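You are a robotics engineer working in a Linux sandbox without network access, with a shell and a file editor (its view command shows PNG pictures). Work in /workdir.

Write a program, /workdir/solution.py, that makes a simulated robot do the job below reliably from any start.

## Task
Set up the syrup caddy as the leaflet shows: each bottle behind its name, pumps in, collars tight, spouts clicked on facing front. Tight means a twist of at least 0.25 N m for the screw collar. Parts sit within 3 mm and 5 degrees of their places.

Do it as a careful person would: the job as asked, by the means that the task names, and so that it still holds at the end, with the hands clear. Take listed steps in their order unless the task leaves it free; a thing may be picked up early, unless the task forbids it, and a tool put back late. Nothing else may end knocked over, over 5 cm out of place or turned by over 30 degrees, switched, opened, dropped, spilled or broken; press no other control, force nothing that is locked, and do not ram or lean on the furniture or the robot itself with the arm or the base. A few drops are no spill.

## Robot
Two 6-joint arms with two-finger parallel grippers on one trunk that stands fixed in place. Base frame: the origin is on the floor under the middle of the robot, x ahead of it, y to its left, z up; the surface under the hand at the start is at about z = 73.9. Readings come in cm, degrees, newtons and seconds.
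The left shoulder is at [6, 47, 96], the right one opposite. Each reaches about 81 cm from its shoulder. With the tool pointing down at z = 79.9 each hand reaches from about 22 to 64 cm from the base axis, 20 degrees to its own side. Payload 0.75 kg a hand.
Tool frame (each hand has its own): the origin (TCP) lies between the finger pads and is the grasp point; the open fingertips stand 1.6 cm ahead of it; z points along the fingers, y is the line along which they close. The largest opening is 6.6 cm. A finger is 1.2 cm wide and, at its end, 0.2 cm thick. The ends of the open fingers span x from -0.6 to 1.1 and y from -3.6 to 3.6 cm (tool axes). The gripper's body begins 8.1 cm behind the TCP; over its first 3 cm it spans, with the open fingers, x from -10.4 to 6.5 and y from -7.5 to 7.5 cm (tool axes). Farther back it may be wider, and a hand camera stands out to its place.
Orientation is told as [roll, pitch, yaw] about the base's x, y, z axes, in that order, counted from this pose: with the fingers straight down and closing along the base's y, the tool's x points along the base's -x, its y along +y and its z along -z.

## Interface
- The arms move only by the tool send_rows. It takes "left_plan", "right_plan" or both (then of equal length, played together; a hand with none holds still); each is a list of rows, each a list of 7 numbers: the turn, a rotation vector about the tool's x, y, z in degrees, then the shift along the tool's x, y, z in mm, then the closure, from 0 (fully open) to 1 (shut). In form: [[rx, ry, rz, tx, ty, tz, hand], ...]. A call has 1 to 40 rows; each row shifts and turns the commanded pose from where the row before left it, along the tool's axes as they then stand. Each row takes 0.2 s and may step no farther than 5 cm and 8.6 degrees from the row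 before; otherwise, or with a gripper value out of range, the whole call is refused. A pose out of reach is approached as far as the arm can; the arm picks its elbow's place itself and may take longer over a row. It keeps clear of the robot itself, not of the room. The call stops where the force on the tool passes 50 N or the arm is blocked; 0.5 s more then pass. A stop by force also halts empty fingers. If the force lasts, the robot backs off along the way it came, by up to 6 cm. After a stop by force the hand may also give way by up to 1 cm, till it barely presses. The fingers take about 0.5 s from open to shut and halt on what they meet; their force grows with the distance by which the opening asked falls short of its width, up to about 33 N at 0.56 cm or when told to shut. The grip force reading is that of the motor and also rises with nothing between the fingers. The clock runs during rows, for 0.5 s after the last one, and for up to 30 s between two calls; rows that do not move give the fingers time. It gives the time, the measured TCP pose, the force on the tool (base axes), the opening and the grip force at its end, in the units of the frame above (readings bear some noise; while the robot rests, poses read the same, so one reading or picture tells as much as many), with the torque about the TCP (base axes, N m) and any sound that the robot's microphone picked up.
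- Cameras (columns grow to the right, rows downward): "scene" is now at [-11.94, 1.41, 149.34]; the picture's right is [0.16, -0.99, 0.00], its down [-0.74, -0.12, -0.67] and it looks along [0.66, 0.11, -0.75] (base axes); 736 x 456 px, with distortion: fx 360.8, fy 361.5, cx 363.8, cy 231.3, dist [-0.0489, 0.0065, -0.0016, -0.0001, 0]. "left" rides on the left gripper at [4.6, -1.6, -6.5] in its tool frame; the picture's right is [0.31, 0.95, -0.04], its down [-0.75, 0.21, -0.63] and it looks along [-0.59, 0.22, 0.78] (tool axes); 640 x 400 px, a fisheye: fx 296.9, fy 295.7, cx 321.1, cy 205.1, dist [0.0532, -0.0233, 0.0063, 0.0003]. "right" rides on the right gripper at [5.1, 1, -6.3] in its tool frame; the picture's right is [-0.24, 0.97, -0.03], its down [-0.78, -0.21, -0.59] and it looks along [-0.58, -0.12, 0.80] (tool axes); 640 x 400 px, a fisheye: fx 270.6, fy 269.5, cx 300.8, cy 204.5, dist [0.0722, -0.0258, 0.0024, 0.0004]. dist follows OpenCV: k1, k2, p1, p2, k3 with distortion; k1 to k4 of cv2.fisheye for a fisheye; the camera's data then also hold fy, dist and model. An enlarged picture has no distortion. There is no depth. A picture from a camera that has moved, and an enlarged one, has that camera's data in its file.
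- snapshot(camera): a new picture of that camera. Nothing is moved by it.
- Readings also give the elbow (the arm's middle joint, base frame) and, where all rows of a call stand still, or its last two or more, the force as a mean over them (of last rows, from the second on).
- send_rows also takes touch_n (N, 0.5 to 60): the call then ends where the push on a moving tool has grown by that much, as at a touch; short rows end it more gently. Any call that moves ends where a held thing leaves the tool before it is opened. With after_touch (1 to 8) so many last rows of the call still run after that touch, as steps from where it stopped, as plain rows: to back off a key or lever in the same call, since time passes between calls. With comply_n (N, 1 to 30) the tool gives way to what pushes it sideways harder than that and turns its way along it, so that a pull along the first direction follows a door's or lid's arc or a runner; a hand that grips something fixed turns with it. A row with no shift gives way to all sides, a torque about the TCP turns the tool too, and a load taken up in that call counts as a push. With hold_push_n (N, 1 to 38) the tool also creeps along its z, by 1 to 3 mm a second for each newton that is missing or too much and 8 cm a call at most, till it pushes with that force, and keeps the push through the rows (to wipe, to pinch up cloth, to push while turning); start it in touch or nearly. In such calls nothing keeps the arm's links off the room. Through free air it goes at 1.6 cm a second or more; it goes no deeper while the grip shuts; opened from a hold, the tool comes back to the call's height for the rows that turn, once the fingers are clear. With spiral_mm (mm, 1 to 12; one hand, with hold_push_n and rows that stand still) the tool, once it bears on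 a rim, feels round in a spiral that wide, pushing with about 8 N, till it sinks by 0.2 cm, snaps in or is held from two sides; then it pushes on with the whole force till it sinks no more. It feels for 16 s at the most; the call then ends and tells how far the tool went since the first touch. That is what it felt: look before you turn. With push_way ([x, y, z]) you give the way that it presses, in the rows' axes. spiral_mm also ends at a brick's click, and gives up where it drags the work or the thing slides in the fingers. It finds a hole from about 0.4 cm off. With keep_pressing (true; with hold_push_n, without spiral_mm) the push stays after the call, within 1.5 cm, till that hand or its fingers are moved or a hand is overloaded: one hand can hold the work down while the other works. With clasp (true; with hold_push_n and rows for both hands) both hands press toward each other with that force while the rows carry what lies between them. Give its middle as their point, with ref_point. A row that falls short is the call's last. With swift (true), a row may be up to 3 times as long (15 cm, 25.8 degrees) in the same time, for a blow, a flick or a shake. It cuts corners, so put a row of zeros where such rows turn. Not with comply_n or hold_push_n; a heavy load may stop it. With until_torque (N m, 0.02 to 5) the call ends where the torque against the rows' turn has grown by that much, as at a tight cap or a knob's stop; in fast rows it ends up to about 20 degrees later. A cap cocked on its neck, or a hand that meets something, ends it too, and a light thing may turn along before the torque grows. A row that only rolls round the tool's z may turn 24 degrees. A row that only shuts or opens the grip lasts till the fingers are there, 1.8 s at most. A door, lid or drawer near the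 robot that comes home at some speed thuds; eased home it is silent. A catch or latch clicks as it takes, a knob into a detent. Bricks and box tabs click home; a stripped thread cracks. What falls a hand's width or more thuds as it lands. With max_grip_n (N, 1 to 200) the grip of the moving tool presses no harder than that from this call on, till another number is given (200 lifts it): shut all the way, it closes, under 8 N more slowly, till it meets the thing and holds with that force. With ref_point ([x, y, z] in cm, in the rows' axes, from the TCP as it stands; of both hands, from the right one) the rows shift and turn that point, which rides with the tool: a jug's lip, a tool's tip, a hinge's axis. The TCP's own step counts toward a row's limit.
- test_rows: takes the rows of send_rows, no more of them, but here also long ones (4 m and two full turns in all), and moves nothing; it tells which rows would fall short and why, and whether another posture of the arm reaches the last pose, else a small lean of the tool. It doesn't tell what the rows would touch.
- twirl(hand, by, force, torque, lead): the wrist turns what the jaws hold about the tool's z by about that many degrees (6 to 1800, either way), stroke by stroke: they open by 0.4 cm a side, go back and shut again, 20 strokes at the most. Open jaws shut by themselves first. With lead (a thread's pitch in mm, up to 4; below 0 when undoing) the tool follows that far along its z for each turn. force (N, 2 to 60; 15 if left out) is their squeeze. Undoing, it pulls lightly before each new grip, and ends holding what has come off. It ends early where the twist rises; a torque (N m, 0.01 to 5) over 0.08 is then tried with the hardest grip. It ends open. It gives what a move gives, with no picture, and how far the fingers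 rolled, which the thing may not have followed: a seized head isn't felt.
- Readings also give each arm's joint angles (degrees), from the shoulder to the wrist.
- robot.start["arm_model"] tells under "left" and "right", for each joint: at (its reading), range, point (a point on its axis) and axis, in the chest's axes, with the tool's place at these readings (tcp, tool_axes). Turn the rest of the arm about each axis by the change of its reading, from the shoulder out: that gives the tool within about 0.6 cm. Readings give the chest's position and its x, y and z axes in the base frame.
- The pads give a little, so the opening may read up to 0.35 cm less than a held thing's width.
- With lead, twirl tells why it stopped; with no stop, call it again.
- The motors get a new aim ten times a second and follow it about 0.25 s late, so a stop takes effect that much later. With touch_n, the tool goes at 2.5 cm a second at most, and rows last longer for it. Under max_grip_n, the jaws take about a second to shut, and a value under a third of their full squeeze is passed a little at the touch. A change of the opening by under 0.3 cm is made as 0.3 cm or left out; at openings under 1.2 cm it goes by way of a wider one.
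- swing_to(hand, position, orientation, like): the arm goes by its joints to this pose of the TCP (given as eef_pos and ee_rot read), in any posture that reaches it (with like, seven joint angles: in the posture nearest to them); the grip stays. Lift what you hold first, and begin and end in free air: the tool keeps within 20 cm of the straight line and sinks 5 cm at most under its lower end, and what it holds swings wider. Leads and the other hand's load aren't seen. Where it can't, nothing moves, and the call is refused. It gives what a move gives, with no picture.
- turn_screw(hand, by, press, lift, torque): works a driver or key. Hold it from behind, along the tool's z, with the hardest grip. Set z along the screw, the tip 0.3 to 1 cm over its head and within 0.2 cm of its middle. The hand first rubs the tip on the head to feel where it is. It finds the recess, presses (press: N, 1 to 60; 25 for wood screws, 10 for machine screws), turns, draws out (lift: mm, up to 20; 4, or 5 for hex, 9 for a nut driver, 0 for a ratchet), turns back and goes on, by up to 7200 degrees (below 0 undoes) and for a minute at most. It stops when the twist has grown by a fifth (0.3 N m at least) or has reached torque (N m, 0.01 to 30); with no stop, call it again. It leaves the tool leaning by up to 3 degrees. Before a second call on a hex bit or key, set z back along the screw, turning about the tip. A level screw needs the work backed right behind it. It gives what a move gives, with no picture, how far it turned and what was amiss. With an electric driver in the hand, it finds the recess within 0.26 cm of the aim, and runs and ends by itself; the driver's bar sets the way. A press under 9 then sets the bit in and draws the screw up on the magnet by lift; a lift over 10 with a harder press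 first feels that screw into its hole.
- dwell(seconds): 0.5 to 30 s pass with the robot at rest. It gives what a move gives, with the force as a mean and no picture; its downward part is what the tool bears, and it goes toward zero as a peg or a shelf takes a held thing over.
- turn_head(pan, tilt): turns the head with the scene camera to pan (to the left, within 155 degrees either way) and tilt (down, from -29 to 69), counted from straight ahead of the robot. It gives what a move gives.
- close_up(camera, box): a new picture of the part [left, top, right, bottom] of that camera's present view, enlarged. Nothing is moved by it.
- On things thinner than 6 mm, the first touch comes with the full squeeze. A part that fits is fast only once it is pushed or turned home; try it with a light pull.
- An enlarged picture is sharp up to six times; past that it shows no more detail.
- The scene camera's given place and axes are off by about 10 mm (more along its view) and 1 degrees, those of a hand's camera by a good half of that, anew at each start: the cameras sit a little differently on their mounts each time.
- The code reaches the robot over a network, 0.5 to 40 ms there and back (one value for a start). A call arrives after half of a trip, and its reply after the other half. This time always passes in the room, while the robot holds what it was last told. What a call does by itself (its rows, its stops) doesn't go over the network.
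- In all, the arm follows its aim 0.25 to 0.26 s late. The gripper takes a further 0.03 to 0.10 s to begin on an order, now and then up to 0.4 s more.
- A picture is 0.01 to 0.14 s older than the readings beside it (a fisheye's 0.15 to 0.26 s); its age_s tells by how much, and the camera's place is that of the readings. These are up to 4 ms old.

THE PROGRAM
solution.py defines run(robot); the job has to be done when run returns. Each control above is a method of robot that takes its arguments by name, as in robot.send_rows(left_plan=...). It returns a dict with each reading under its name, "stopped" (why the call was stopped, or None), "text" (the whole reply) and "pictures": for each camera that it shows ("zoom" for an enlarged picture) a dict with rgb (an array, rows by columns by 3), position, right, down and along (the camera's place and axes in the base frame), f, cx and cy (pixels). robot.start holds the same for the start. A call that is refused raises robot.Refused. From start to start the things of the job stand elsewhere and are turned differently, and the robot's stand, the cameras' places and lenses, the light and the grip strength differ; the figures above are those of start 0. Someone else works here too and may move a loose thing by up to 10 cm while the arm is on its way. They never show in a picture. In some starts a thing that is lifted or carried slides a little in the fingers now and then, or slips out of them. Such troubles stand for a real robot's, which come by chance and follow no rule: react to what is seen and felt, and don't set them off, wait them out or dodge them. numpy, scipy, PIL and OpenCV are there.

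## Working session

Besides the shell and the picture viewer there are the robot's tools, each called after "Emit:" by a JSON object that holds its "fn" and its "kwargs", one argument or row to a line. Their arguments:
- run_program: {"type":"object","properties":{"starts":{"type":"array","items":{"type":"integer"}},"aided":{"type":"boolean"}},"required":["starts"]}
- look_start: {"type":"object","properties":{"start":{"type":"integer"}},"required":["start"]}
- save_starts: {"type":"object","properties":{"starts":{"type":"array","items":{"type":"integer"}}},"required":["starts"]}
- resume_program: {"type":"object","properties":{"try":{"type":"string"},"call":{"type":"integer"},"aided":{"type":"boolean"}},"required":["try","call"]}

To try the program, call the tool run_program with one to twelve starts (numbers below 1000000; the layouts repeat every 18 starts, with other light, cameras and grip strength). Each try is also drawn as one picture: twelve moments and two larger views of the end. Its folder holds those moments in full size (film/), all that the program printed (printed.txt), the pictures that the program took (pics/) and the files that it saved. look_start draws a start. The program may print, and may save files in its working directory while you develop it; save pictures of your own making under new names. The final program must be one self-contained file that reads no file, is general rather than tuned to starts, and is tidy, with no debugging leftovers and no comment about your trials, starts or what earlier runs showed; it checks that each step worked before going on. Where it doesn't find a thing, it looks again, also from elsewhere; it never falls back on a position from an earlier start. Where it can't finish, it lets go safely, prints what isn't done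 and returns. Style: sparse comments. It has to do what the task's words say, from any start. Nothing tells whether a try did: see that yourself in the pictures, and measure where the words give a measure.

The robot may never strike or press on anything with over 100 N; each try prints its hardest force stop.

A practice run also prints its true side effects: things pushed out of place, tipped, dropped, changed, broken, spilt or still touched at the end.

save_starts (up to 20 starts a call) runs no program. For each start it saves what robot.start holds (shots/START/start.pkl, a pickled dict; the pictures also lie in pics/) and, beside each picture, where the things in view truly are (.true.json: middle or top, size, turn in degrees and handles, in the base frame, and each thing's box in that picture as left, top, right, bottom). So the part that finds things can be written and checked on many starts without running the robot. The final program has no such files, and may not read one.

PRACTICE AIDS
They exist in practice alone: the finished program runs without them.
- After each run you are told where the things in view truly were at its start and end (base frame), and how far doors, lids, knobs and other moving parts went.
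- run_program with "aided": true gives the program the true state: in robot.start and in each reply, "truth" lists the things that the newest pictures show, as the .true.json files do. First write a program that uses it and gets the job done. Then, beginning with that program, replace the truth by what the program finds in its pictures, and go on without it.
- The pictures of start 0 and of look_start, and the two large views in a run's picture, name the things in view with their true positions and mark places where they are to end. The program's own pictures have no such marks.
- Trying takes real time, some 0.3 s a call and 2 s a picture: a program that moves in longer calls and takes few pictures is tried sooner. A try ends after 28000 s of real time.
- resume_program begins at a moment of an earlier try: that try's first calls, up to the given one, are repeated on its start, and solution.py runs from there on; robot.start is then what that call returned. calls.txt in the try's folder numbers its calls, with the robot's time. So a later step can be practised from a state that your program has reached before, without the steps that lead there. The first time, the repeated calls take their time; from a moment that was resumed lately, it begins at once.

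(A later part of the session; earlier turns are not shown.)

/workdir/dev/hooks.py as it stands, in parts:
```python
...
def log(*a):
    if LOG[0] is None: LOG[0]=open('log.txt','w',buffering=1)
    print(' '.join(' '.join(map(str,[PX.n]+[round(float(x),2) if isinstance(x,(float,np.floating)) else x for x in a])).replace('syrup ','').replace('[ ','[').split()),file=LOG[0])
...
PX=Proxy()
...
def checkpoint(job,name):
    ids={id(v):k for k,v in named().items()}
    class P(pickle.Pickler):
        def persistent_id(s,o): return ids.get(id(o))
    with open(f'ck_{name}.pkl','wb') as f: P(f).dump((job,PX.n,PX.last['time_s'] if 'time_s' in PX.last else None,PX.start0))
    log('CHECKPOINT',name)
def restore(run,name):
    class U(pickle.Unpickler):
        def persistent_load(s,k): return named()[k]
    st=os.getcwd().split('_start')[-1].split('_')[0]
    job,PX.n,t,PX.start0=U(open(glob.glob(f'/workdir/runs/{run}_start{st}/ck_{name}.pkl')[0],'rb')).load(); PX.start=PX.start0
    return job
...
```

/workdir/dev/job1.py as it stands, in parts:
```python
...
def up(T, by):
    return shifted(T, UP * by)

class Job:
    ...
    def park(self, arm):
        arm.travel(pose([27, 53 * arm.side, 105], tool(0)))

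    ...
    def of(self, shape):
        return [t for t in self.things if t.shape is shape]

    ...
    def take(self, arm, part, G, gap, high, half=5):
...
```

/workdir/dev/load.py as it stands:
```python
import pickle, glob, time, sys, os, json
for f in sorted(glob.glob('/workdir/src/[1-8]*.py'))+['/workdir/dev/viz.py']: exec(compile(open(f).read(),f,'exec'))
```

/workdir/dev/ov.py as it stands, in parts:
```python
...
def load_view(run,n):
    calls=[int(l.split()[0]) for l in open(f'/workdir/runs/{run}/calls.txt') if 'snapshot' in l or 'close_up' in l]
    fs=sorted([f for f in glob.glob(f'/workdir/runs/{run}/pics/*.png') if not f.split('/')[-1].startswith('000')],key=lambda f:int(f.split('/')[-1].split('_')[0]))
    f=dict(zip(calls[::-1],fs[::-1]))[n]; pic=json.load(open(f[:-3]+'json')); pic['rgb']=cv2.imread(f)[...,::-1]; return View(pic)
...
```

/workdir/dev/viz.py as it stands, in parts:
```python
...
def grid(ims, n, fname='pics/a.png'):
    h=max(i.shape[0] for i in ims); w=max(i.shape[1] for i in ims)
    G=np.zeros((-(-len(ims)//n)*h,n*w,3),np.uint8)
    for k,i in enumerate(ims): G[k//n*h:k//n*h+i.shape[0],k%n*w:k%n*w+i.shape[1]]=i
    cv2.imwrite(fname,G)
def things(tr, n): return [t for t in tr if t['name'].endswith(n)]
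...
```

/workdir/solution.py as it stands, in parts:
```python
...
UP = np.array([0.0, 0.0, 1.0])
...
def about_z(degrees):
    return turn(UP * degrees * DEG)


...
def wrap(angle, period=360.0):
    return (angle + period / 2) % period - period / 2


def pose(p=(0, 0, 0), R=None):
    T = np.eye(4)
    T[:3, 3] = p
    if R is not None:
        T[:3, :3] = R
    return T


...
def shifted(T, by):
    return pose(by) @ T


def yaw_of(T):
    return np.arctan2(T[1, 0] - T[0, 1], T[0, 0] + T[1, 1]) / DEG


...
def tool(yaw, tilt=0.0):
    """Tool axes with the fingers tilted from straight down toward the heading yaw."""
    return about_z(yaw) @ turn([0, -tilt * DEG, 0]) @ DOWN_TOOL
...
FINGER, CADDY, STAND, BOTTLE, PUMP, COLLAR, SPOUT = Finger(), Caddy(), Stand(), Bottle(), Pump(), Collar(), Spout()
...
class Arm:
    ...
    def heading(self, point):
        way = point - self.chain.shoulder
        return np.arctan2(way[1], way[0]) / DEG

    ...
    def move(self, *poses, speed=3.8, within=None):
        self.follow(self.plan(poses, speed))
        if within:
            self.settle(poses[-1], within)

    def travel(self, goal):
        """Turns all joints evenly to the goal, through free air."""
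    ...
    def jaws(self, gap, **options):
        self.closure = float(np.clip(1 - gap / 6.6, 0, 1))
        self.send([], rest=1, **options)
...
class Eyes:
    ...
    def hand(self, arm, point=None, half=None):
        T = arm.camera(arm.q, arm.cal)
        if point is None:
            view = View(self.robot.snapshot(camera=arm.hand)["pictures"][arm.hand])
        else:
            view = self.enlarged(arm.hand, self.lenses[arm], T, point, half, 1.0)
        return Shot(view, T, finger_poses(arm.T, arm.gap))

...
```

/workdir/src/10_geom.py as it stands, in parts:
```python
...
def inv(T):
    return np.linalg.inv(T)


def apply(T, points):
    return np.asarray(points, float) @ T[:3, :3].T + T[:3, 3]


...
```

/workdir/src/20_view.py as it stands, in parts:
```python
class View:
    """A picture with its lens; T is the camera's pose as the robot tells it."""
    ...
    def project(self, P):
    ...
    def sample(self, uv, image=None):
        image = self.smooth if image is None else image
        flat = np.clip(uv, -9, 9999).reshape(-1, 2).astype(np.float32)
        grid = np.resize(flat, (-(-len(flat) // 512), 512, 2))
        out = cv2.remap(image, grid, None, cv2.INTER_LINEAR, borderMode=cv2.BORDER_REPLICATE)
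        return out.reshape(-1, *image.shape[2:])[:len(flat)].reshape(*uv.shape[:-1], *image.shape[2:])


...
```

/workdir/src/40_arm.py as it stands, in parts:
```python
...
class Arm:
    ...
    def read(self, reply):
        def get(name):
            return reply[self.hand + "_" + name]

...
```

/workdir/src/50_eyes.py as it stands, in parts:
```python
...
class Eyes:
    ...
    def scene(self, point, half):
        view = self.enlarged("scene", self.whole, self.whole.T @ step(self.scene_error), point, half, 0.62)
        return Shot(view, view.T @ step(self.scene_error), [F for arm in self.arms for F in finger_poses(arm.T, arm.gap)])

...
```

```bash
cd /workdir && cut -c1-250 runs/011_start0/log.txt | grep -v "at grasp\|settled \["
```

```text
302 [[-175. 175.] [-104. 70.] [ 2. 178.] [-175. 175.] [-105. 126.] [-175. 175.]]
306 twirl {'stopped': 'the twist at the wrist rose to the torque asked for', 'fingers rolled': 8.0, 'strokes': 2}
306 TWIRL [0.02 -0.06 0. ] [('caddy', [33.2, -7.7, 76.5], -92.0), ('pump', [32.8, -15.8, 83.9], 31.0), ('rose bottle', [32.8, -15.9, 81.1], 88.0), ('screw collar', [32.8, -15.9, 86.9], -35.0)]
313 twist 0.25 3.67 [-0.04 -0.05 0.01] [1.3 1.5 0.1] [('caddy', -92.0), ('pump', 30.0), ('rose bottle', 87.0), ('screw collar', -36.0)]
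314 twist 0.66 4.77 [0.01 -0.1 0.04] [0.7 0.6 0.4] [('caddy', -92.0), ('pump', 29.0), ('rose bottle', 86.0), ('screw collar', -37.0)]
315 twist 1.17 5.76 [-0.06 -0.01 0.16] [0.2 1.7 -0.7] [('caddy', -92.0), ('pump', 28.0), ('rose bottle', 85.0), ('screw collar', -38.0)]
316 twist 2.57 5.86 [-0.07 -0.11 0.3 ] [-0.1 0.9 0. ] [('caddy', -92.0), ('pump', 28.0), ('rose bottle', 85.0), ('screw collar', -38.0)]
317 twist 3.64 6.29 [-0.08 -0.1 0.49] [0.4 -1.1 -0.3] [('caddy', -92.0), ('pump', 27.0), ('rose bottle', 85.0), ('screw collar', -38.0)]
318 twist 3.91 7.51 [-0.01 -0.01 0.52] [0.1 0.2 0.2] [('caddy', -92.0), ('pump', 27.0), ('rose bottle', 85.0), ('screw collar', -39.0)]
321 SPOUT rows
321 plan 0.45 0 -35 0.62
325 see pump spout 1 [325] sc 0.53 seen 1.00 x [-0.05 0. 0.01] [0. -0.1 -0.3] [48.99 -27.67 74.64] yaw 175.8 lean 0.1 | true [48.8 -27.81 74.7 ] yaw 176 tilt 0 0.2s
327 gap 2.82 2.65 33.8 [-0.01 0.06 -0.07]
329 see pump spout 1 [329] sc 0.60 seen 0.86 x [0.09 0.08 -0. ] [0. 0.1 -0.5] [49.02 -27.5 78.5 ] yaw 176.3 lean 0.4 | true [48.8 -27.68 78.6 ] yaw 177 tilt 0 0.2s
332 over off [0.09 0.03 0.19] F [2. 3.7 1. ] M [-0.06 0.09 0. ] gap 2.82 [33.63 -7.44 95. ] yaw 177.3 lean 0.3 | true [33.4 -7.66 94.9 ] yaw 178 tilt 0
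335 see pump spout 1 [334, 335] sc 0.60 seen 0.81 x [-0.01 -0.01 0.02] [-0.5 -0.2 -0.5] [33.61 -7.44 92.79] yaw 177.9 lean 0.5 | true [33.4 -7.66 92.8 ] yaw 178 tilt 0 0.3s
335 see pump 1 [334, 335] sc 0.73 seen 0.27 x [-0.12 -0.18 -0.06] [0.1 -0. 0. ] [33.32 -7.47 87.51] yaw -54.1 lean 0.2 | true [33.1 -7.7 87.26] yaw -55 tilt 0 0.0s
336 settled off [0.01 0. 1.99] F [-0.2 -1.9 -1.4] M [0.07 -0.07 -0.01] gap 2.82 [33.33 -7.47 91.74] yaw 177.4 lean 0.2 | true [33.2 -7.66 91.7 ] yaw 178 tilt 1
337 z=1.4 off [0.1 0.03 1.37] F [0.3 0.9 1.2] M [0.04 -0.02 0.03] gap 2.82 [33.43 -7.44 91.12] yaw 177.4 lean 0.1 | true [33.2 -7.66 91.1 ] yaw 178 tilt 1
338 z=1 off [0.07 -0.03 1.13] F [1.1 2. -0.8] M [-0.04 0.01 0.02] gap 2.82 [33.39 -7.5 90.88] yaw 177.4 lean 0.1 | true [33.2 -7.76 90.8 ] yaw 178 tilt 1
339 z=0.6 off [0. -0.04 0.63] F [-1.5 -0.8 -0.5] M [0.02 0.01 0.02] gap 2.82 [33.33 -7.51 90.38] yaw 177.4 lean 0.1 | true [33.2 -7.76 90.3 ] yaw 178 tilt 1
340 z=0.2 off [0.06 0. 0.28] F [-0.3 0.7 0.8] M [-0.07 0.03 0.02] gap 2.82 [33.39 -7.47 90.03] yaw 177.4 lean 0.3 | true [33.2 -7.66 90. ] yaw 178 tilt 0
341 z=-0.2 off [0.07 0.11 0.23] F [-0.6 -0.6 6.8] M [-0.03 0.05 -0.02] gap 2.82 [33.4 -7.36 89.98] yaw 177.4 lean 0.4 | true [33.2 -7.56 90. ] yaw 178 tilt 0
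343 see pump spout 1 [342, 343] sc 0.50 seen 0.82 x [0.01 -0.01 -0.02] [-0.2 -0.5 -0.2] [33.4 -7.37 89.99] yaw 177.6 lean 0.8 | true [33.2 -7.56 90. ] yaw 178 tilt 0 0.3s
344 send_rows {'heard': 'snap'}
344 press 0.5 off [0.11 0.14 0.14] F [-1.3 -0.3 12.1] M [-0.23 0.26 0.03] gap 2.82 [33.43 -7.34 89.89] yaw 177.6 lean 1.0 | true [33.2 -7.56 89.9 ] yaw 178 tilt 0
344 dq [-0.01 -0.22 0.36 -0.03 -0.66 -0.06] tau [0.46 -5.43 -2.92 0.22 0.53 -0.03] [0.52 -0.39 -0.06]
345 press 1 off [0.09 0.11 0.13] F [-1.1 -2.7 16. ] M [-0.38 0.43 -0.04] gap 2.82 [33.41 -7.37 89.89] yaw 177.6 lean 1.3 | true [33.2 -7.66 89.8 ] yaw 178 tilt 0
345 dq [0.02 0.43 0.27 -0.09 -0.8 -0.01] tau [-0.35 -7.01 -3.34 -0.01 1.1 0.04] [0.89 -0.58 -0.06]
346 press 1.5 off [0.11 0.12 0.13] F [-1.9 -4.7 20.2] M [-0.52 0.54 0. ] gap 2.82 [33.44 -7.35 89.88] yaw 177.5 lean 1.7 | true [33.2 -7.56 89.8 ] yaw 178 tilt 1
346 dq [0.01 0.95 0.37 -0.05 -1.03 -0.12] tau [-0.55 -8.78 -3.84 -0.11 1.66 -0. ] [1.19 -0.84 -0.16]
347 press 2 off [0.17 0.2 0.12] F [-5.1 -6.3 27.5] M [-0.65 0.59 -0.07] gap 2.83 [33.49 -7.27 89.87] yaw 177.3 lean 2.1 | true [33.3 -7.58 89.8 ] yaw 177 tilt 0
347 dq [-0.01 1.35 0.67 -0. -1.34 -0.35] tau [ 0.2 -12.06 -5.02 0.19 2.37 0.06] [1.49 -1.11 -0.36]
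348 press 2.5 off [0.23 0.32 0.14] F [-7.1 -7.4 33.8] M [-0.72 0.57 -0.1 ] gap 2.84 [33.56 -7.16 89.89] yaw 177.1 lean 2.5 | true [33.3 -7.48 89.9 ] yaw 177 tilt 0
348 dq [-0. 1.8 0.96 -0.05 -1.57 -0.53] tau [ 0.65 -15.01 -6.32 0.33 2.73 0.09] [1.93 -1.36 -0.56]
349 relaxed off [0.15 0.16 0.13] F [-3. -3. -2.] M [0.01 0.09 0.01] gap 2.84 [33.47 -7.31 89.88] yaw 176.9 lean 2.4 | true [33.3 -7.58 89.9 ] yaw 177 tilt 0
351 see pump spout 1 [350, 351] sc 0.54 seen 0.83 x [0.05 0. -0.1 ] [1.4 -0.2 0. ] [33.41 -7.32 89.98] yaw 176.9 lean 1.1 | true [33.3 -7.58 89.9 ] yaw 177 tilt 0 0.3s
352 turn 12 off [0.03 0.07 0.23] F [-2.3 -2.7 -0.6] M [0.07 0.08 -0.11] gap 2.84 [33.36 -7.4 89.98] yaw -172.0 lean 0.9 | true [33.19 -7.68 89.9 ] yaw -172 tilt 0
352 [('caddy', -92.0), ('melon bottle', 180.0), ('pump', -45.0), ('pump spout', -82.0), ('screw collar', -155.0)]
353 turn -12 off [0.09 0.15 0.21] F [2.4 2.8 -0.6] M [-0.05 0.09 0.07] gap 2.84 [33.42 -7.33 89.96] yaw 165.7 lean 1.1 | true [33.26 -7.59 89.9 ] yaw 166 tilt 0
353 [('caddy', -92.0), ('melon bottle', 175.0), ('pump', -67.0), ('pump spout', -104.0), ('screw collar', -160.0)]
354 turn 0 off [0.07 0.1 0.21] F [-0.9 -1.1 -1. ] M [0.04 0.07 -0.02] gap 2.84 [33.39 -7.37 89.96] yaw 176.4 lean 1.0 | true [33.2 -7.61 89.9 ] yaw 176 tilt 0
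354 [('caddy', -92.0), ('melon bottle', 180.0), ('pump', -56.0), ('pump spout', -94.0), ('screw collar', -155.0)]
355 pull off [0.06 0.12 0.32] F [-0.3 0.2 -3.3] M [0.1 -0.01 -0.04] gap 2.84 [33.39 -7.35 90.07] yaw 176.5 lean 1.1 | true [33.2 -7.58 90. ] yaw 177 tilt 0
360 see pump spout 1 [359, 360] sc 0.62 seen 0.98 x [-0.11 -0.03 0.07] [0.4 -0.4 -1.5] [33.43 -7.45 89.82] yaw 175.9 lean 0.5 | true [33.2 -7.61 89.9 ] yaw 176 tilt 0 0.2s
361 SPOUT push
361 plan 0.9 0 -20 1.44
366 see pump spout 1 [366] sc 0.56 seen 1.00 x [0.19 -0.12 -0.05] [0. -0. -0.7] [46.34 -32.17 74.63] yaw 14.5 lean 0.2 | true [46.05 -32.22 74.7 ] yaw 15 tilt 0 0.2s
371 gap 2.79 2.62 32.6 [-0.02 0.03 -0.06]
373 see pump spout 1 [373] sc 0.53 seen 0.85 x [-0.07 0.06 -0.04] [0.1 1. 0.6] [46.39 -32.2 78.61] yaw 14.0 lean 1.3 | true [46.05 -32.22 78.6 ] yaw 15 tilt 0 0.1s
376 over off [-0.02 -0.02 0.02] F [-0.1 -0.2 -1.6] M [0.04 -0.06 0. ] gap 2.79 [33.26 -15.79 94.84] yaw 177.6 lean 0.3 | true [33.1 -16.06 94.6 ] yaw 178 tilt 2
379 see pump spout 1 [378, 379] sc 0.52 seen 0.80 x [0.07 -0.02 -0. ] [-1.5 -3.7 -1.7] [33.33 -15.73 92.9 ] yaw 179.2 lean 4.2 | true [33.1 -15.96 92.7 ] yaw 178 tilt 2 0.2s
379 see pump 1 [378, 379] sc 0.64 seen 0.34 x [-0.12 0.16 -0.13] [-0.1 -0.1 0. ] [33.08 -15.71 87.45] yaw 35.0 lean 0.2 | true [32.8 -15.9 87.26] yaw 27 tilt 0 0.0s
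380 settled off [0.01 -0.05 2.06] F [-1.5 -2.2 -0.7] M [0.05 -0.11 0.02] gap 2.79 [33.09 -15.76 91.74] yaw 177.6 lean 0.2 | true [32.9 -15.98 91.6 ] yaw 177 tilt 2
381 z=1.4 off [0.03 0.1 1.45] F [0.1 0.4 -0.1] M [0.05 0.02 -0.01] gap 2.79 [33.11 -15.61 91.14] yaw 177.2 lean 0.2 | true [33. -15.91 91. ] yaw 176 tilt 2
382 z=1 off [-0.04 -0.05 0.86] F [-0.2 -0.5 -0.8] M [0. 0.04 -0.04] gap 2.79 [33.04 -15.76 90.55] yaw 177.3 lean 0.2 | true [32.9 -16.01 90.4 ] yaw 176 tilt 3
383 z=0.6 off [-0.03 0. 0.58] F [-0.3 -0.9 -0.6] M [0.02 -0.01 -0.01] gap 2.79 [33.05 -15.71 90.27] yaw 177.6 lean 0.1 | true [32.9 -15.98 90.1 ] yaw 177 tilt 3
384 z=0.2 off [0.03 0.04 0.33] F [-1.8 -1.1 4.6] M [0.04 0.02 0. ] gap 2.79 [33.11 -15.67 90.02] yaw 177.5 lean 0.3 | true [32.9 -15.88 89.9 ] yaw 177 tilt 2
385 send_rows {'heard': 'snap'}
385 z=-0.2 off [0.09 0.11 0.26] F [-0.7 -0.9 11.9] M [-0.23 0.04 -0.02] gap 2.79 [33.17 -15.6 89.95] yaw 177.6 lean 0.6 | true [33. -15.78 89.8 ] yaw 177 tilt 2
387 see pump spout 1 [386, 387] sc 0.50 seen 0.80 x [-0. 0. -0.02] [-0.1 0.6 0.6] [33.16 -15.58 89.97] yaw 177.0 lean 0.7 | true [33. -15.78 89.8 ] yaw 177 tilt 2 0.2s
388 pushed off [0.21 0.44 0.28] F [-5. -5.4 33.9] M [-0.62 0.42 0.22] gap 2.81 [33.29 -15.27 89.96] yaw 178.1 lean 2.5 | true [33.1 -15.58 89.9 ] yaw 177 tilt 1
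388 [1.88 -1.77 1.26]
390 relaxed off [0.17 0.4 0.3 ] F [-0.1 -0.8 3.6] M [-0.04 0.08 0.05] gap 2.81 [33.25 -15.31 89.98] yaw 178.2 lean 2.4 | true [33.1 -15.58 89.9 ] yaw 177 tilt 1
392 see pump spout 1 [391, 392] sc 0.50 seen 0.82 x [0.11 -0.02 -0.12] [1. -2.8 0.2] [33.22 -15.36 90.09] yaw 178.0 lean 3.4 | true [33.1 -15.58 89.9 ] yaw 177 tilt 1 0.2s
396 see pump spout 1 [395, 396] sc 0.45 seen 1.00 x [-0.02 0.01 -0. ] [0.1 -2.6 -0.7] [33.1 -15.72 89.68] yaw 176.7 lean 2.6 | true [32.9 -15.86 89.9 ] yaw 178 tilt 0 0.2s
397 CHECKPOINT spouts
397 END real 207.61 cpu 5.28
```

```bash
cd /workdir && cat > t.py <<'EOF'
exec(open('dev/load.py').read())
D=pickle.load(open('runs/005_start1/data.pkl','rb'))
for k,v in D.items():
    if isinstance(v,dict): print(k,[ (a,np.shape(b)) for a,b in v.items() if a in('rgb',)], v.get('f'), list(v)[:12])
print([t for t in D['truth'] if 'board' in t['name'] or 'leaf' in t['name']])
E=pickle.load(open('runs/007_start4/data.pkl','rb')); E=E['out'] if isinstance(E,dict) else E
print(len(E)); print([(e[0] if isinstance(e,(tuple,list)) else list(e)[:6]) for e in E][:60])
ims=[cv2.resize(np.asarray(D[k]['rgb'])[...,::-1],None,fx=.75,fy=.75,interpolation=cv2.INTER_AREA) for k in('scene','wideL','wideR','tray')]
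grid(ims,2)
for f in sorted(glob.glob('shots/*/pics/*scene.true.json'))[:40]:
    T=json.load(open(f)); T=T if isinstance(T,list) else T['things']
    b=[t for t in T if 'board' in t['name']]; c=[t for t in T if 'caddy' in t['name']]
    if b and c: print(np.round(np.array(b[0]['size'])/max(c[0]['size'])*24.2,1),b[0]['yaw'],end='; ')
EOF
python t.py
```

```text
scene [('rgb', (456, 736, 3))] 378.1 ['position', 'right', 'down', 'along', 'f', 'cx', 'cy', 'fy', 'dist', 'model', 'age_s', 'rgb']
caddy [('rgb', (454, 736, 3))] 2257.8 ['position', 'right', 'down', 'along', 'f', 'cx', 'cy', 'age_s', 'rgb']
bottles [('rgb', (454, 736, 3))] 1942.2 ['position', 'right', 'down', 'along', 'f', 'cx', 'cy', 'age_s', 'rgb']
pumps [('rgb', (454, 736, 3))] 2286.6 ['position', 'right', 'down', 'along', 'f', 'cx', 'cy', 'age_s', 'rgb']
tray [('rgb', (454, 736, 3))] 2272.2 ['position', 'right', 'down', 'along', 'f', 'cx', 'cy', 'age_s', 'rgb']
wideL [('rgb', (454, 736, 3))] 1064.6 ['position', 'right', 'down', 'along', 'f', 'cx', 'cy', 'age_s', 'rgb']
wideR [('rgb', (454, 736, 3))] 1083.0 ['position', 'right', 'down', 'along', 'f', 'cx', 'cy', 'age_s', 'rgb']
[]
48
[['name', 'pic', 'truth'], ['name', 'pic', 'truth'], ['name', 'pic', 'truth'], ['name', 'pic', 'truth'], ['name', 'pic', 'truth'], ['name', 'pic', 'truth'], ['name', 'pic', 'truth'], ['name', 'pic', 'truth'], ['name', 'hand', 'pic', 'truth', 'q', 'gap'], ['name', 'hand', 'pic', 'truth', 'q', 'gap'], ['name', 'hand', 'pic', 'truth', 'q', 'gap'], ['name', 'hand', 'pic', 'truth', 'q', 'gap'], ['name', 'hand', 'pic', 'truth', 'q', 'gap'], ['name', 'hand', 'pic', 'truth', 'q', 'gap'], ['name', 'hand', 'pic', 'truth', 'q', 'gap'], ['name', 'hand', 'pic', 'truth', 'q', 'gap'], ['name', 'hand', 'pic', 'truth', 'q', 'gap'], ['name', 'hand',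 'pic', 'truth', 'q', 'gap'], ['name', 'hand', 'pic', 'truth', 'q', 'gap'], ['name', 'hand', 'pic', 'truth', 'q', 'gap'], ['name', 'hand', 'pic', 'truth', 'q', 'gap'], ['name', 'hand', 'pic', 'truth', 'q', 'gap'], ['name', 'hand', 'pic', 'truth', 'q', 'gap'], ['name', 'hand', 'pic', 'truth', 'q', 'gap'], ['name', 'hand', 'pic', 'truth', 'q', 'gap'], ['name', 'hand', 'pic', 'truth', 'q', 'gap'], ['name', 'hand', 'pic', 'truth', 'q', 'gap'], ['name', 'hand', 'pic', 'truth', 'q', 'gap'], ['name', 'hand', 'pic', 'truth', 'q', 'gap'], ['name', 'hand', 'pic', 'truth', 'q', 'gap'], ['name', 'hand', 'pic', 'truth', 'q', 'gap'], ['name', 'hand', 'pic', 'truth', 'q', 'gap'], ['name', 'hand', 'pic', 'truth', 'q', 'gap'], ['name', 'hand', 'pic', 'truth', 'q', 'gap'], ['name', 'hand', 'pic', 'truth', 'q', 'gap'], ['name', 'hand', 'pic', 'truth', 'q', 'gap'], ['name', 'hand', 'pic', 'truth', 'q', 'gap'], ['name', 'hand', 'pic', 'truth', 'q', 'gap'], ['name', 'hand', 'pic', 'truth', 'q', 'gap'], ['name', 'hand', 'pic', 'truth', 'q', 'gap'], ['name', 'hand', 'pic', 'truth', 'q', 'gap'], ['name', 'hand', 'pic', 'truth', 'q', 'gap'], ['name', 'hand', 'pic', 'truth', 'q', 'gap'], ['name', 'hand', 'pic', 'truth', 'q', 'gap'], ['name', 'hand', 'pic', 'truth', 'q', 'gap'], ['name', 'hand', 'pic', 'truth', 'q', 'gap'], ['name', 'hand', 'pic', 'truth', 'q', 'gap'], ['name', 'hand', 'pic', 'truth', 'q', 'gap']]
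[24.2 10.3  1.1] -78.0; [22.  10.7  1.2] -98.0; [23.2 11.1  1.2] -98.0; [23.1 11.2  1.1] -104.0; [24.6 10.6  1.2] -112.0; [23.9 12.   1.3] -84.0; [21.7 10.9  1. ] -74.0; [27.4 11.2  1.3] -75.0; [25.9 11.8  1.1] -80.0; [24.6 10.6  1.2] -112.0; [23.9 12.   1.3] -84.0; [24.2 10.3  1.1] -78.0; [22.  10.7  1.2] -98.0; [24.5 10.1  1.1] -108.0; [24.5 10.1  1.1] -108.0; [23.2 11.1  1.2] -98.0; [21.7 10.9  1. ] -74.0; [27.4 11.2  1.3] -75.0; [21.   9.5  1.2] -86.0; [25.1 11.3  1.3] -103.0; [24.3 11.4  1.2] -78.0; [22.2 11.4  1.2] -115.0; [24.2 10.3  1.1] -78.0; [22.1 10.5  1.2] -80.0; [24.2 10.3  1.1] -78.0; [22.  10.7  1.2] -98.0; [24.5 10.1  1.1] -108.0; [25.1 11.3  1.3] -103.0; [25.9 11.8  1.1] -80.0; [25.5 11.1  1.1] -88.0; [23.1 11.2  1.1] -104.0; [24.2 10.3  1.1] -78.0; [24.3 11.4  1.2] -78.0; [22.2 11.4  1.2] -115.0; [25.  11.4  1.3] -100.0; [20.7 10.7  1.2] -99.0; 
```

View /workdir/pics/a.png

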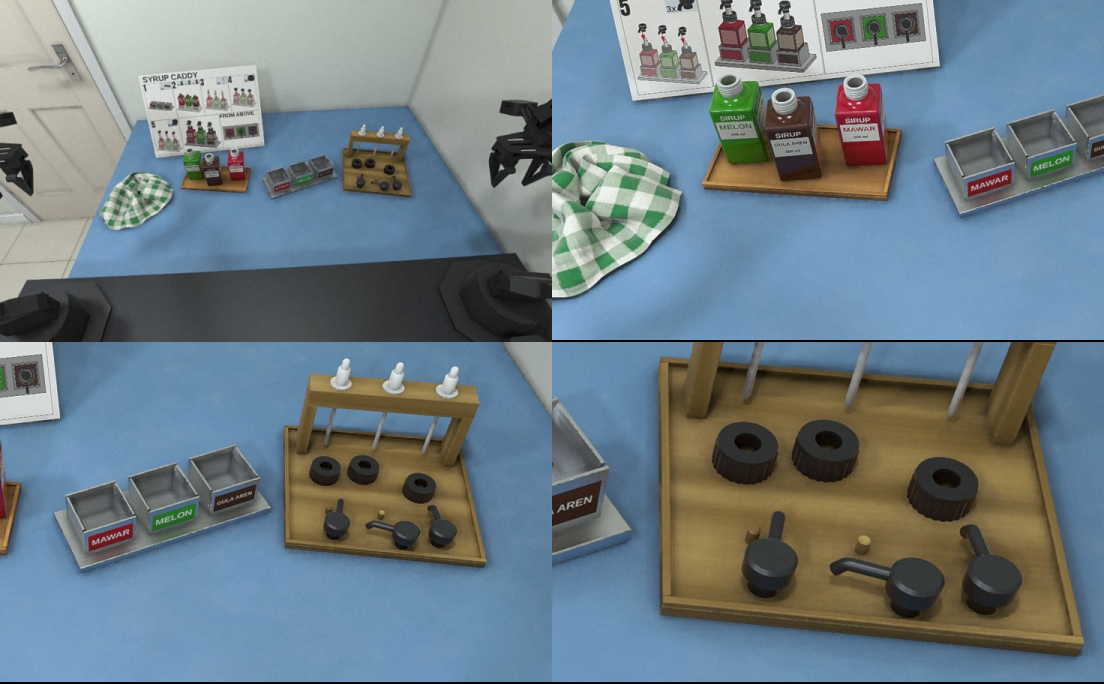

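```bash
cd /workdir && cat > t.py <<'EOF'
exec(open('dev/load.py').read())
for d in sorted(glob.glob('shots/*'),key=lambda d:int(d.split('/')[1])):
    S=pickle.load(open(d+'/start.pkl','rb')); v=View(S['pictures']['scene'])
    T=json.load(open(glob.glob(d+'/pics/*scene.true.json')[0])); T=T if isinstance(T,list) else T['things']
    px=lambda P:v.project(apply(inv(v.T),P))
    tab=np.median(v.sample(px([[x,y,73.9] for x in range(28,40,2) for y in range(-30,30,3)])),0)
    out=[d[6:],tab.astype(int)]
    for n,key,qq in(('spout',lambda c:c.max(1),8),('syrup pump',lambda c:-c.min(1),2),('stand',lambda c:c[:,2]-c[:,0],30)):
        c=[]
        for t in things(T,n):
            l,u,r,b=map(int,t['box']); p=v.smooth[max(u,0):b+1,max(l,0):r+1].reshape(-1,3)
            if len(p): c.append(p[np.argsort(key(p))[len(p)*qq//100]])
        out.append(np.median(c,0).astype(int) if c else None)
    print(*[' '.join(str(o).split()) for o in out],end=' | ' if int(d[6:])%2==0 else '\n')
E=pickle.load(open('runs/007_start4/data.pkl','rb')); E=E['out'] if isinstance(E,dict) else E
print([(e['name'],int(e['pic']['f'])) for e in E[:8]])
EOF
python t.py
```

```text
0 [ 64 97 106] [38 38 36] [170 188 188] [96 75 51] | 1 [ 96 131 163] [35 31 25] [179 186 186] [89 73 44]
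2 [125 147 178] [41 39 29] [210 207 199] [75 53 26] | 3 [ 68 85 103] [29 25 15] [137 142 131] [64 51 28]
4 [ 95 136 163] [43 36 30] [206 216 226] [93 73 46] | Traceback (most recent call last):
  File "/workdir/t.py", line 11, in <module>
    l,u,r,b=map(int,t['box']); p=v.smooth[max(u,0):b+1,max(l,0):r+1].reshape(-1,3)
                    ~^^^^^^^
KeyError: 'box'
```

```bash
cd /workdir && sed -i "s/for t in things(T,n):/for t in [t for t in things(T,n) if 'box' in t]:/" t.py && python t.py | tail -19; python - <<'EOF'
exec(open('dev/load.py').read())
ims=[]
for st in (4,5,7,9):
    E=pickle.load(open(f'runs/007_start{st}/data.pkl','rb')); E=E['out'] if isinstance(E,dict) else E
    ims+=[cv2.resize(np.asarray(e['pic']['rgb'])[...,::-1],None,fx=.5,fy=.5,interpolation=cv2.INTER_AREA) for e in E[1:4]]
grid(ims,3)
EOF
```

```text
0 [ 64 97 106] [38 38 36] [170 188 188] [96 75 51] | 1 [ 96 131 163] [35 31 25] [179 186 186] [89 73 44]
2 [125 147 178] [41 39 29] [210 207 199] [75 53 26] | 3 [ 68 85 103] [29 25 15] [137 142 131] [64 51 28]
4 [ 95 136 163] [43 36 30] [206 216 226] [93 73 46] | 5 [ 96 118 140] [35 32 25] [173 178 175] [97 77 46]
6 [ 83 104 117] [36 31 26] [148 145 139] [58 38 14] | 7 [ 97 128 171] [46 37 34] [185 193 186] [116 81 53]
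8 [ 95 109 129] [42 27 18] [189 182 189] [88 61 40] | 9 [129 155 189] [52 50 42] [227 221 211] [90 64 38]
10 [ 88 99 127] [37 35 35] [167 164 164] [60 42 30] | 11 [100 120 137] [36 24 17] [159 153 151] [79 54 35]
12 [ 88 106 152] [39 35 23] [193 197 204] [92 70 48] | 13 [118 132 136] [58 44 38] [227 189 169] [119 64 37]
14 [ 67 102 135] [26 23 23] [145 149 154] [66 48 28] | 15 [ 88 125 165] [36 32 24] [155 151 135] None
16 [ 97 113 147] [52 48 42] [194 195 191] [111 87 55] | 17 [ 78 108 125] [40 37 34] [153 155 150] [103 70 44]
18 [ 97 124 172] [43 30 25] [162 157 170] [105 73 59] | 19 [ 77 108 126] [33 27 23] [163 161 146] [107 83 50]
20 [113 157 206] [38 38 34] [217 236 242] [85 73 44] | 36 [108 144 175] [39 37 26] [195 189 188] [86 66 44] | 54 [ 97 112 143] [42 29 19] [191 173 177] [111 78 47] | 1005 [ 80 107 131] [32 29 18] [191 203 195] [79 64 38]
1006 [ 94 133 150] [35 28 23] [154 153 150] [72 50 31] | 1007 [ 79 100 126] [46 36 26] [196 190 195] [103 73 37]
2008 [ 69 103 122] [38 38 39] [173 188 195] [74 59 46] | 2009 [ 75 101 120] [44 34 26] [188 186 183] [87 63 35]
2010 [105 123 129] [45 39 34] [225 206 181] [114 68 33] | 3011 [ 91 115 151] [47 43 32] [200 210 204] [112 91 56]
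3012 [ 96 123 132] [39 35 33] [210 196 173] [78 53 14] | 3013 [118 139 154] [42 30 23] [202 191 181] [116 84 53]
40014 [ 94 114 135] [32 32 30] [187 188 179] [63 47 34] | 40015 [100 129 134] [38 36 32] [159 161 150] [109 77 51]
40016 [ 86 121 160] [33 27 18] [214 214 210] [80 58 30] | 500017 [126 161 178] [49 45 29] [226 235 224] [108 86 50]
500018 [ 69 99 125] [37 28 24] [182 183 189] [83 56 29] | 500019 [ 85 103 128] [34 27 18] [165 169 166] None
[('scene', 334), ('caddy0', 2070), ('bottles', 1909), ('pumps', 2221), ('tray', 2216), ('wideL', 1045), ('wideR', 1064), ('caddy', 1861)]
```

View /workdir/pics/a.png

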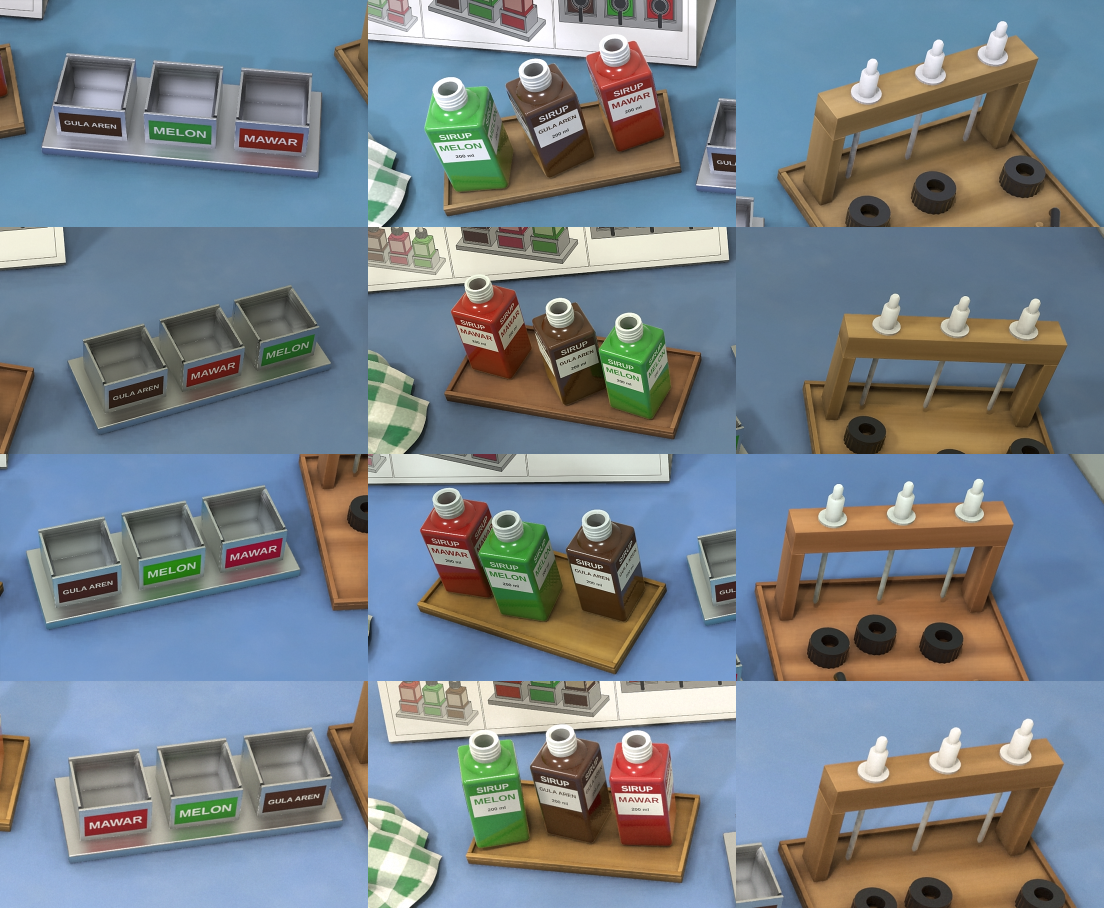

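```bash
cd /workdir && grep CHECKPOINT runs/009_start1/log.txt; cat > dev/main4.py <<'EOF'
def main(robot):
    job = restore('009', 'set'); self = job
    arm, s, eyes = job.right, job.eyes.size, job.eyes
    spots = []
    def drop(part, G, gap, xy, z, yaw, tilt, lift, roll=0, arm=arm):
        try:
            self.take(arm, part, G, gap, 17 if part.shape in (COLLAR, SPOUT) else 9)
            arm.move(arm.T @ pose([0, 0, -4]) if lift < 5 else up(arm.T, lift))
            arm.move(shifted(arm.T, [-8, 0, 8 if lift < 5 else 0]))
            T = pose([*xy, eyes.table + z], tool(yaw, tilt) @ about_z(roll))
            arm.travel(up(T, 10)); arm.move(T); arm.jaws(6.6); arm.move(up(arm.T, 10))
        except Trouble as e:
            log('TROUBLE', e); arm.jaws(6.6); arm.move(up(arm.T, 10))
    def flat(part, h, pad, tilt, yaw):
        R = tool(yaw, tilt); return pose(apply(part.T, UP * h * s) - R @ pad, R)
    C, S, P = job.of(COLLAR), job.of(SPOUT), job.of(PUMP)
    def sy(p): return wrap(yaw_of(p.T), 180)
    drop(S[0], flat(S[0], 1.9, [.25, 0, .9], 0, sy(S[0])), 4.5, (50, -8), 15, 30, 0, 0)
    drop(S[1], flat(S[1], 1.9, [.25, 0, .9], 0, sy(S[1])), 4.5, (34, -36), 6, 60, 50, 0)
    drop(S[2], flat(S[2], 1.9, [.25, 0, .9], 0, sy(S[2])), 4.5, (52, 2), 10, 45, 65, 0, 90)
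    drop(C[0], flat(C[0], .95, [.25, 0, 1.1], 25, 10), 5, (26, -28), 12, 40, -50, 0)
    drop(C[1], flat(C[1], .95, [.25, 0, 1.1], 35, 10), 5, (27, -44), 13, 10, -75, 0)
    drop(P[0], flat(P[0], 1.1, [.3, 0, 1.1], 25, 15), 3.2, (56, -12), 18, 35, 25, 12)
    job.park(arm)
    eyes.scene(np.array([40, -20, 74]), 45)
    T = [t for t in PX.truth if 'centre' in t and t['name'].split()[-1] in ('spout', 'collar', 'pump')]
    for t in T: log({k: t[k] for k in ('name', 'centre', 'size', 'yaw', 'tilt', 'foot_top_z')})
    for t in T:
        if t['foot_top_z'][0] > eyes.table + 0.5: continue
        p = np.array(t['centre']); log('LOOK', t['name'], p); eyes.scene(p, 16)
    for t in T:
        if t['foot_top_z'][0] > eyes.table + 0.5: continue
        p = np.array(t['centre']); R = tool(arm.heading(p), 15)
        try: arm.travel(pose(p - R @ [-2, 0, 10], R)); eyes.hand(arm, p, 8 if t['name'].endswith('pump') else 5); log('HAND', t['name'], p)
        except Trouble as e: log(e)
    job.park(arm)
    checkpoint(job, 'drops')
EOF
cat src/[1-5]*.py dev/hooks.py dev/job1.py dev/main4.py > solution.py
```

```text
76 CHECKPOINT set
```

Emit:
{"fn": "resume_program", "kwargs": {
  "try": "009_start1",
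  "call": 76,
  "aided": true
}}

```text
start 1: the program ran to its end; ended at 305 s after 94 calls; force stops 0; side effects: syrups spout0 was dropped, not set down; picture: runs/012_start1/film.png
truly, at the start (base frame, cm): syrup caddy middle [54.5, -9.9, 76.3], turned -71.0 degrees; rose syrup bottle middle [56.9, 11.7, 80.5], turned 0.0 degrees; syrup pump middle [64.2, -32.3, 82.0], turned -114.0 degrees; melon syrup bottle middle [58.3, 26.5, 80.5], turned -180.0 degrees; syrup pump middle [63.0, -38.4, 82.0], turned -97.0 degrees; palm sugar syrup bottle middle [55.1, 19.8, 80.5], turned 93.0 degrees; syrup pump middle [61.8, -44.5, 82.0], turned 50.0 degrees; screw collar middle [59.2, -31.1, 75.4], turned -67.0 degrees; pump spout middle [50.9, -30.5, 75.9], turned 68.0 degrees; screw collar middle [59.0, -35.9, 75.4], turned -9.0 degrees; pump spout middle [48.2, -36.2, 75.9], turned 153.0 degrees; screw collar middle [55.4, -41.9, 75.4], turned 169.0 degrees; pump spout middle [49.0, -41.9, 75.9], turned 88.0 degrees; pump stand middle [56.3, -37.1, 79.5], turned -101.0 degrees; bottle board middle [56.4, 19.6, 74.3], turned -98.0 degrees
truly, at the end (base frame, cm): syrup caddy middle [31.9, -6.7, 76.3], turned -90.0 degrees; rose syrup bottle middle [56.9, 11.7, 80.5], turned 0.0 degrees; syrup pump middle [59.1, -8.1, 74.6], turned -58.0 degrees; melon syrup bottle middle [58.3, 26.5, 80.5], turned -180.0 degrees; syrup pump middle [62.5, -38.8, 82.0], turned -93.0 degrees; palm sugar syrup bottle middle [55.1, 19.8, 80.5], turned 93.0 degrees; syrup pump middle [61.7, -45.0, 82.0], turned 54.0 degrees; screw collar middle [33.4, -22.0, 74.6], turned -37.0 degrees; pump spout middle [42.0, -31.7, 75.0], turned 72.0 degrees;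 screw collar middle [58.5, -36.7, 75.4], turned -5.0 degrees; pump spout middle [33.9, -42.8, 75.0], turned 151.0 degrees; screw collar middle [55.2, -42.8, 75.4], turned 173.0 degrees; pump spout middle [41.4, -43.4, 74.7], turned 91.0 degrees; napkin middle [50.2, 45.1, 75.6], its own corners [[50.4, 43.2, 73.7], [54.6, 36.0, 74.8], [52.2, 34.3, 73.7], [39.4, 53.4, 73.7]], 31% lying open; pump stand middle [55.6, -38.1, 79.5], turned -96.0 degrees
```

```bash
cd /workdir && cut -c1-220 runs/012_start1/log.txt | grep -v "at grasp\|settled \[\| see "
```

```text
82 gap 2.76 2.67 32.9 [0.05 0.01 0.08]
84 TROUBLE the right arm cannot reach [50. -8. 99.]
85 send_rows {'heard': 'thud'}
92 gap 2.76 2.67 32.8 [0.01 -0.03 -0.09]
106 gap 2.76 2.67 33.1 [-0.05 -0.06 -0. ]
108 TROUBLE the right arm cannot reach [52. 2. 94.]
109 send_rows {'heard': 'thud'}
117 gap 3.43 3.32 33.1 [-0.02 0. 0. ]
126 TROUBLE the right arm cannot reach [56. -37. 81.]
138 gap 1.3 1.26 32.6 [-0.03 -0.06 -0.04]
148 {'name': 'pump', 'centre': [59.1, -8.1, 74.6], 'size': [2.5, 2.5, 13.8], 'yaw': -58.0, 'tilt': 84, 'foot_top_z': [72.4, 76.8]}
148 {'name': 'pump', 'centre': [62.5, -38.8, 82.0], 'size': [2.5, 2.5, 13.8], 'yaw': -93.0, 'tilt': 0, 'foot_top_z': [75.1, 88.9]}
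148 {'name': 'pump', 'centre': [61.7, -45.0, 82.0], 'size': [2.5, 2.5, 13.8], 'yaw': 54.0, 'tilt': 0, 'foot_top_z': [75.1, 88.9]}
148 {'name': 'screw collar', 'centre': [33.4, -22.0, 74.6], 'size': [3.6, 3.6, 1.8], 'yaw': -37.0, 'tilt': 0, 'foot_top_z': [73.7, 75.4]}
148 {'name': 'pump spout', 'centre': [42.0, -31.7, 75.0], 'size': [2.9, 6.0, 2.7], 'yaw': 72.0, 'tilt': 0, 'foot_top_z': [73.7, 76.4]}
148 {'name': 'screw collar', 'centre': [58.5, -36.7, 75.4], 'size': [3.6, 3.6, 1.8], 'yaw': -5.0, 'tilt': 0, 'foot_top_z': [74.5, 76.3]}
148 {'name': 'pump spout', 'centre': [33.9, -42.8, 75.0], 'size': [2.9, 6.0, 2.7], 'yaw': 151.0, 'tilt': 180, 'foot_top_z': [73.7, 76.4]}
148 {'name': 'screw collar', 'centre': [55.2, -42.8, 75.4], 'size': [3.6, 3.6, 1.8], 'yaw': 173.0, 'tilt': 0, 'foot_top_z': [74.5, 76.3]}
148 {'name': 'pump spout', 'centre': [41.4, -43.4, 74.7], 'size': [2.9, 6.0, 2.7], 'yaw': 91.0, 'tilt': 20, 'foot_top_z': [72.4, 77.1]}
148 LOOK pump [59.1 -8.1 74.6]
149 LOOK screw collar [33.4 -22. 74.6]
150 LOOK pump spout [42. -31.7 75. ]
151 LOOK pump spout [33.9 -42.8 75. ]
152 LOOK pump spout [41.4 -43.4 74.7]
156 HAND pump [59.1 -8.1 74.6]
159 HAND screw collar [33.4 -22. 74.6]
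162 HAND pump spout [42. -31.7 75. ]
165 HAND pump spout [33.9 -42.8 75. ]
168 HAND pump spout [41.4 -43.4 74.7]
170 CHECKPOINT drops
170 END real 154.98 cpu 2.38
```

```bash
cd /workdir && cat > t.py <<'EOF'
exec(open('dev/ov.py').read().split("if __name__")[0])
def im(n,k,crop=None):
    a=load_view('012_start1',n).rgb[...,::-1].astype(np.uint8)
    if crop: h,w=a.shape[:2]; a=a[h//2-crop:h//2+crop,w//2-crop:w//2+crop]
    return cv2.resize(a,(k,k),interpolation=cv2.INTER_AREA)
grid([im(149,280,220)]+[im(n,280,120) for n in (150,151,152,153)]+[im(n,280) for n in (156,159,162,165,168)],5)
EOF
python t.py
```

```text
(no output)
```

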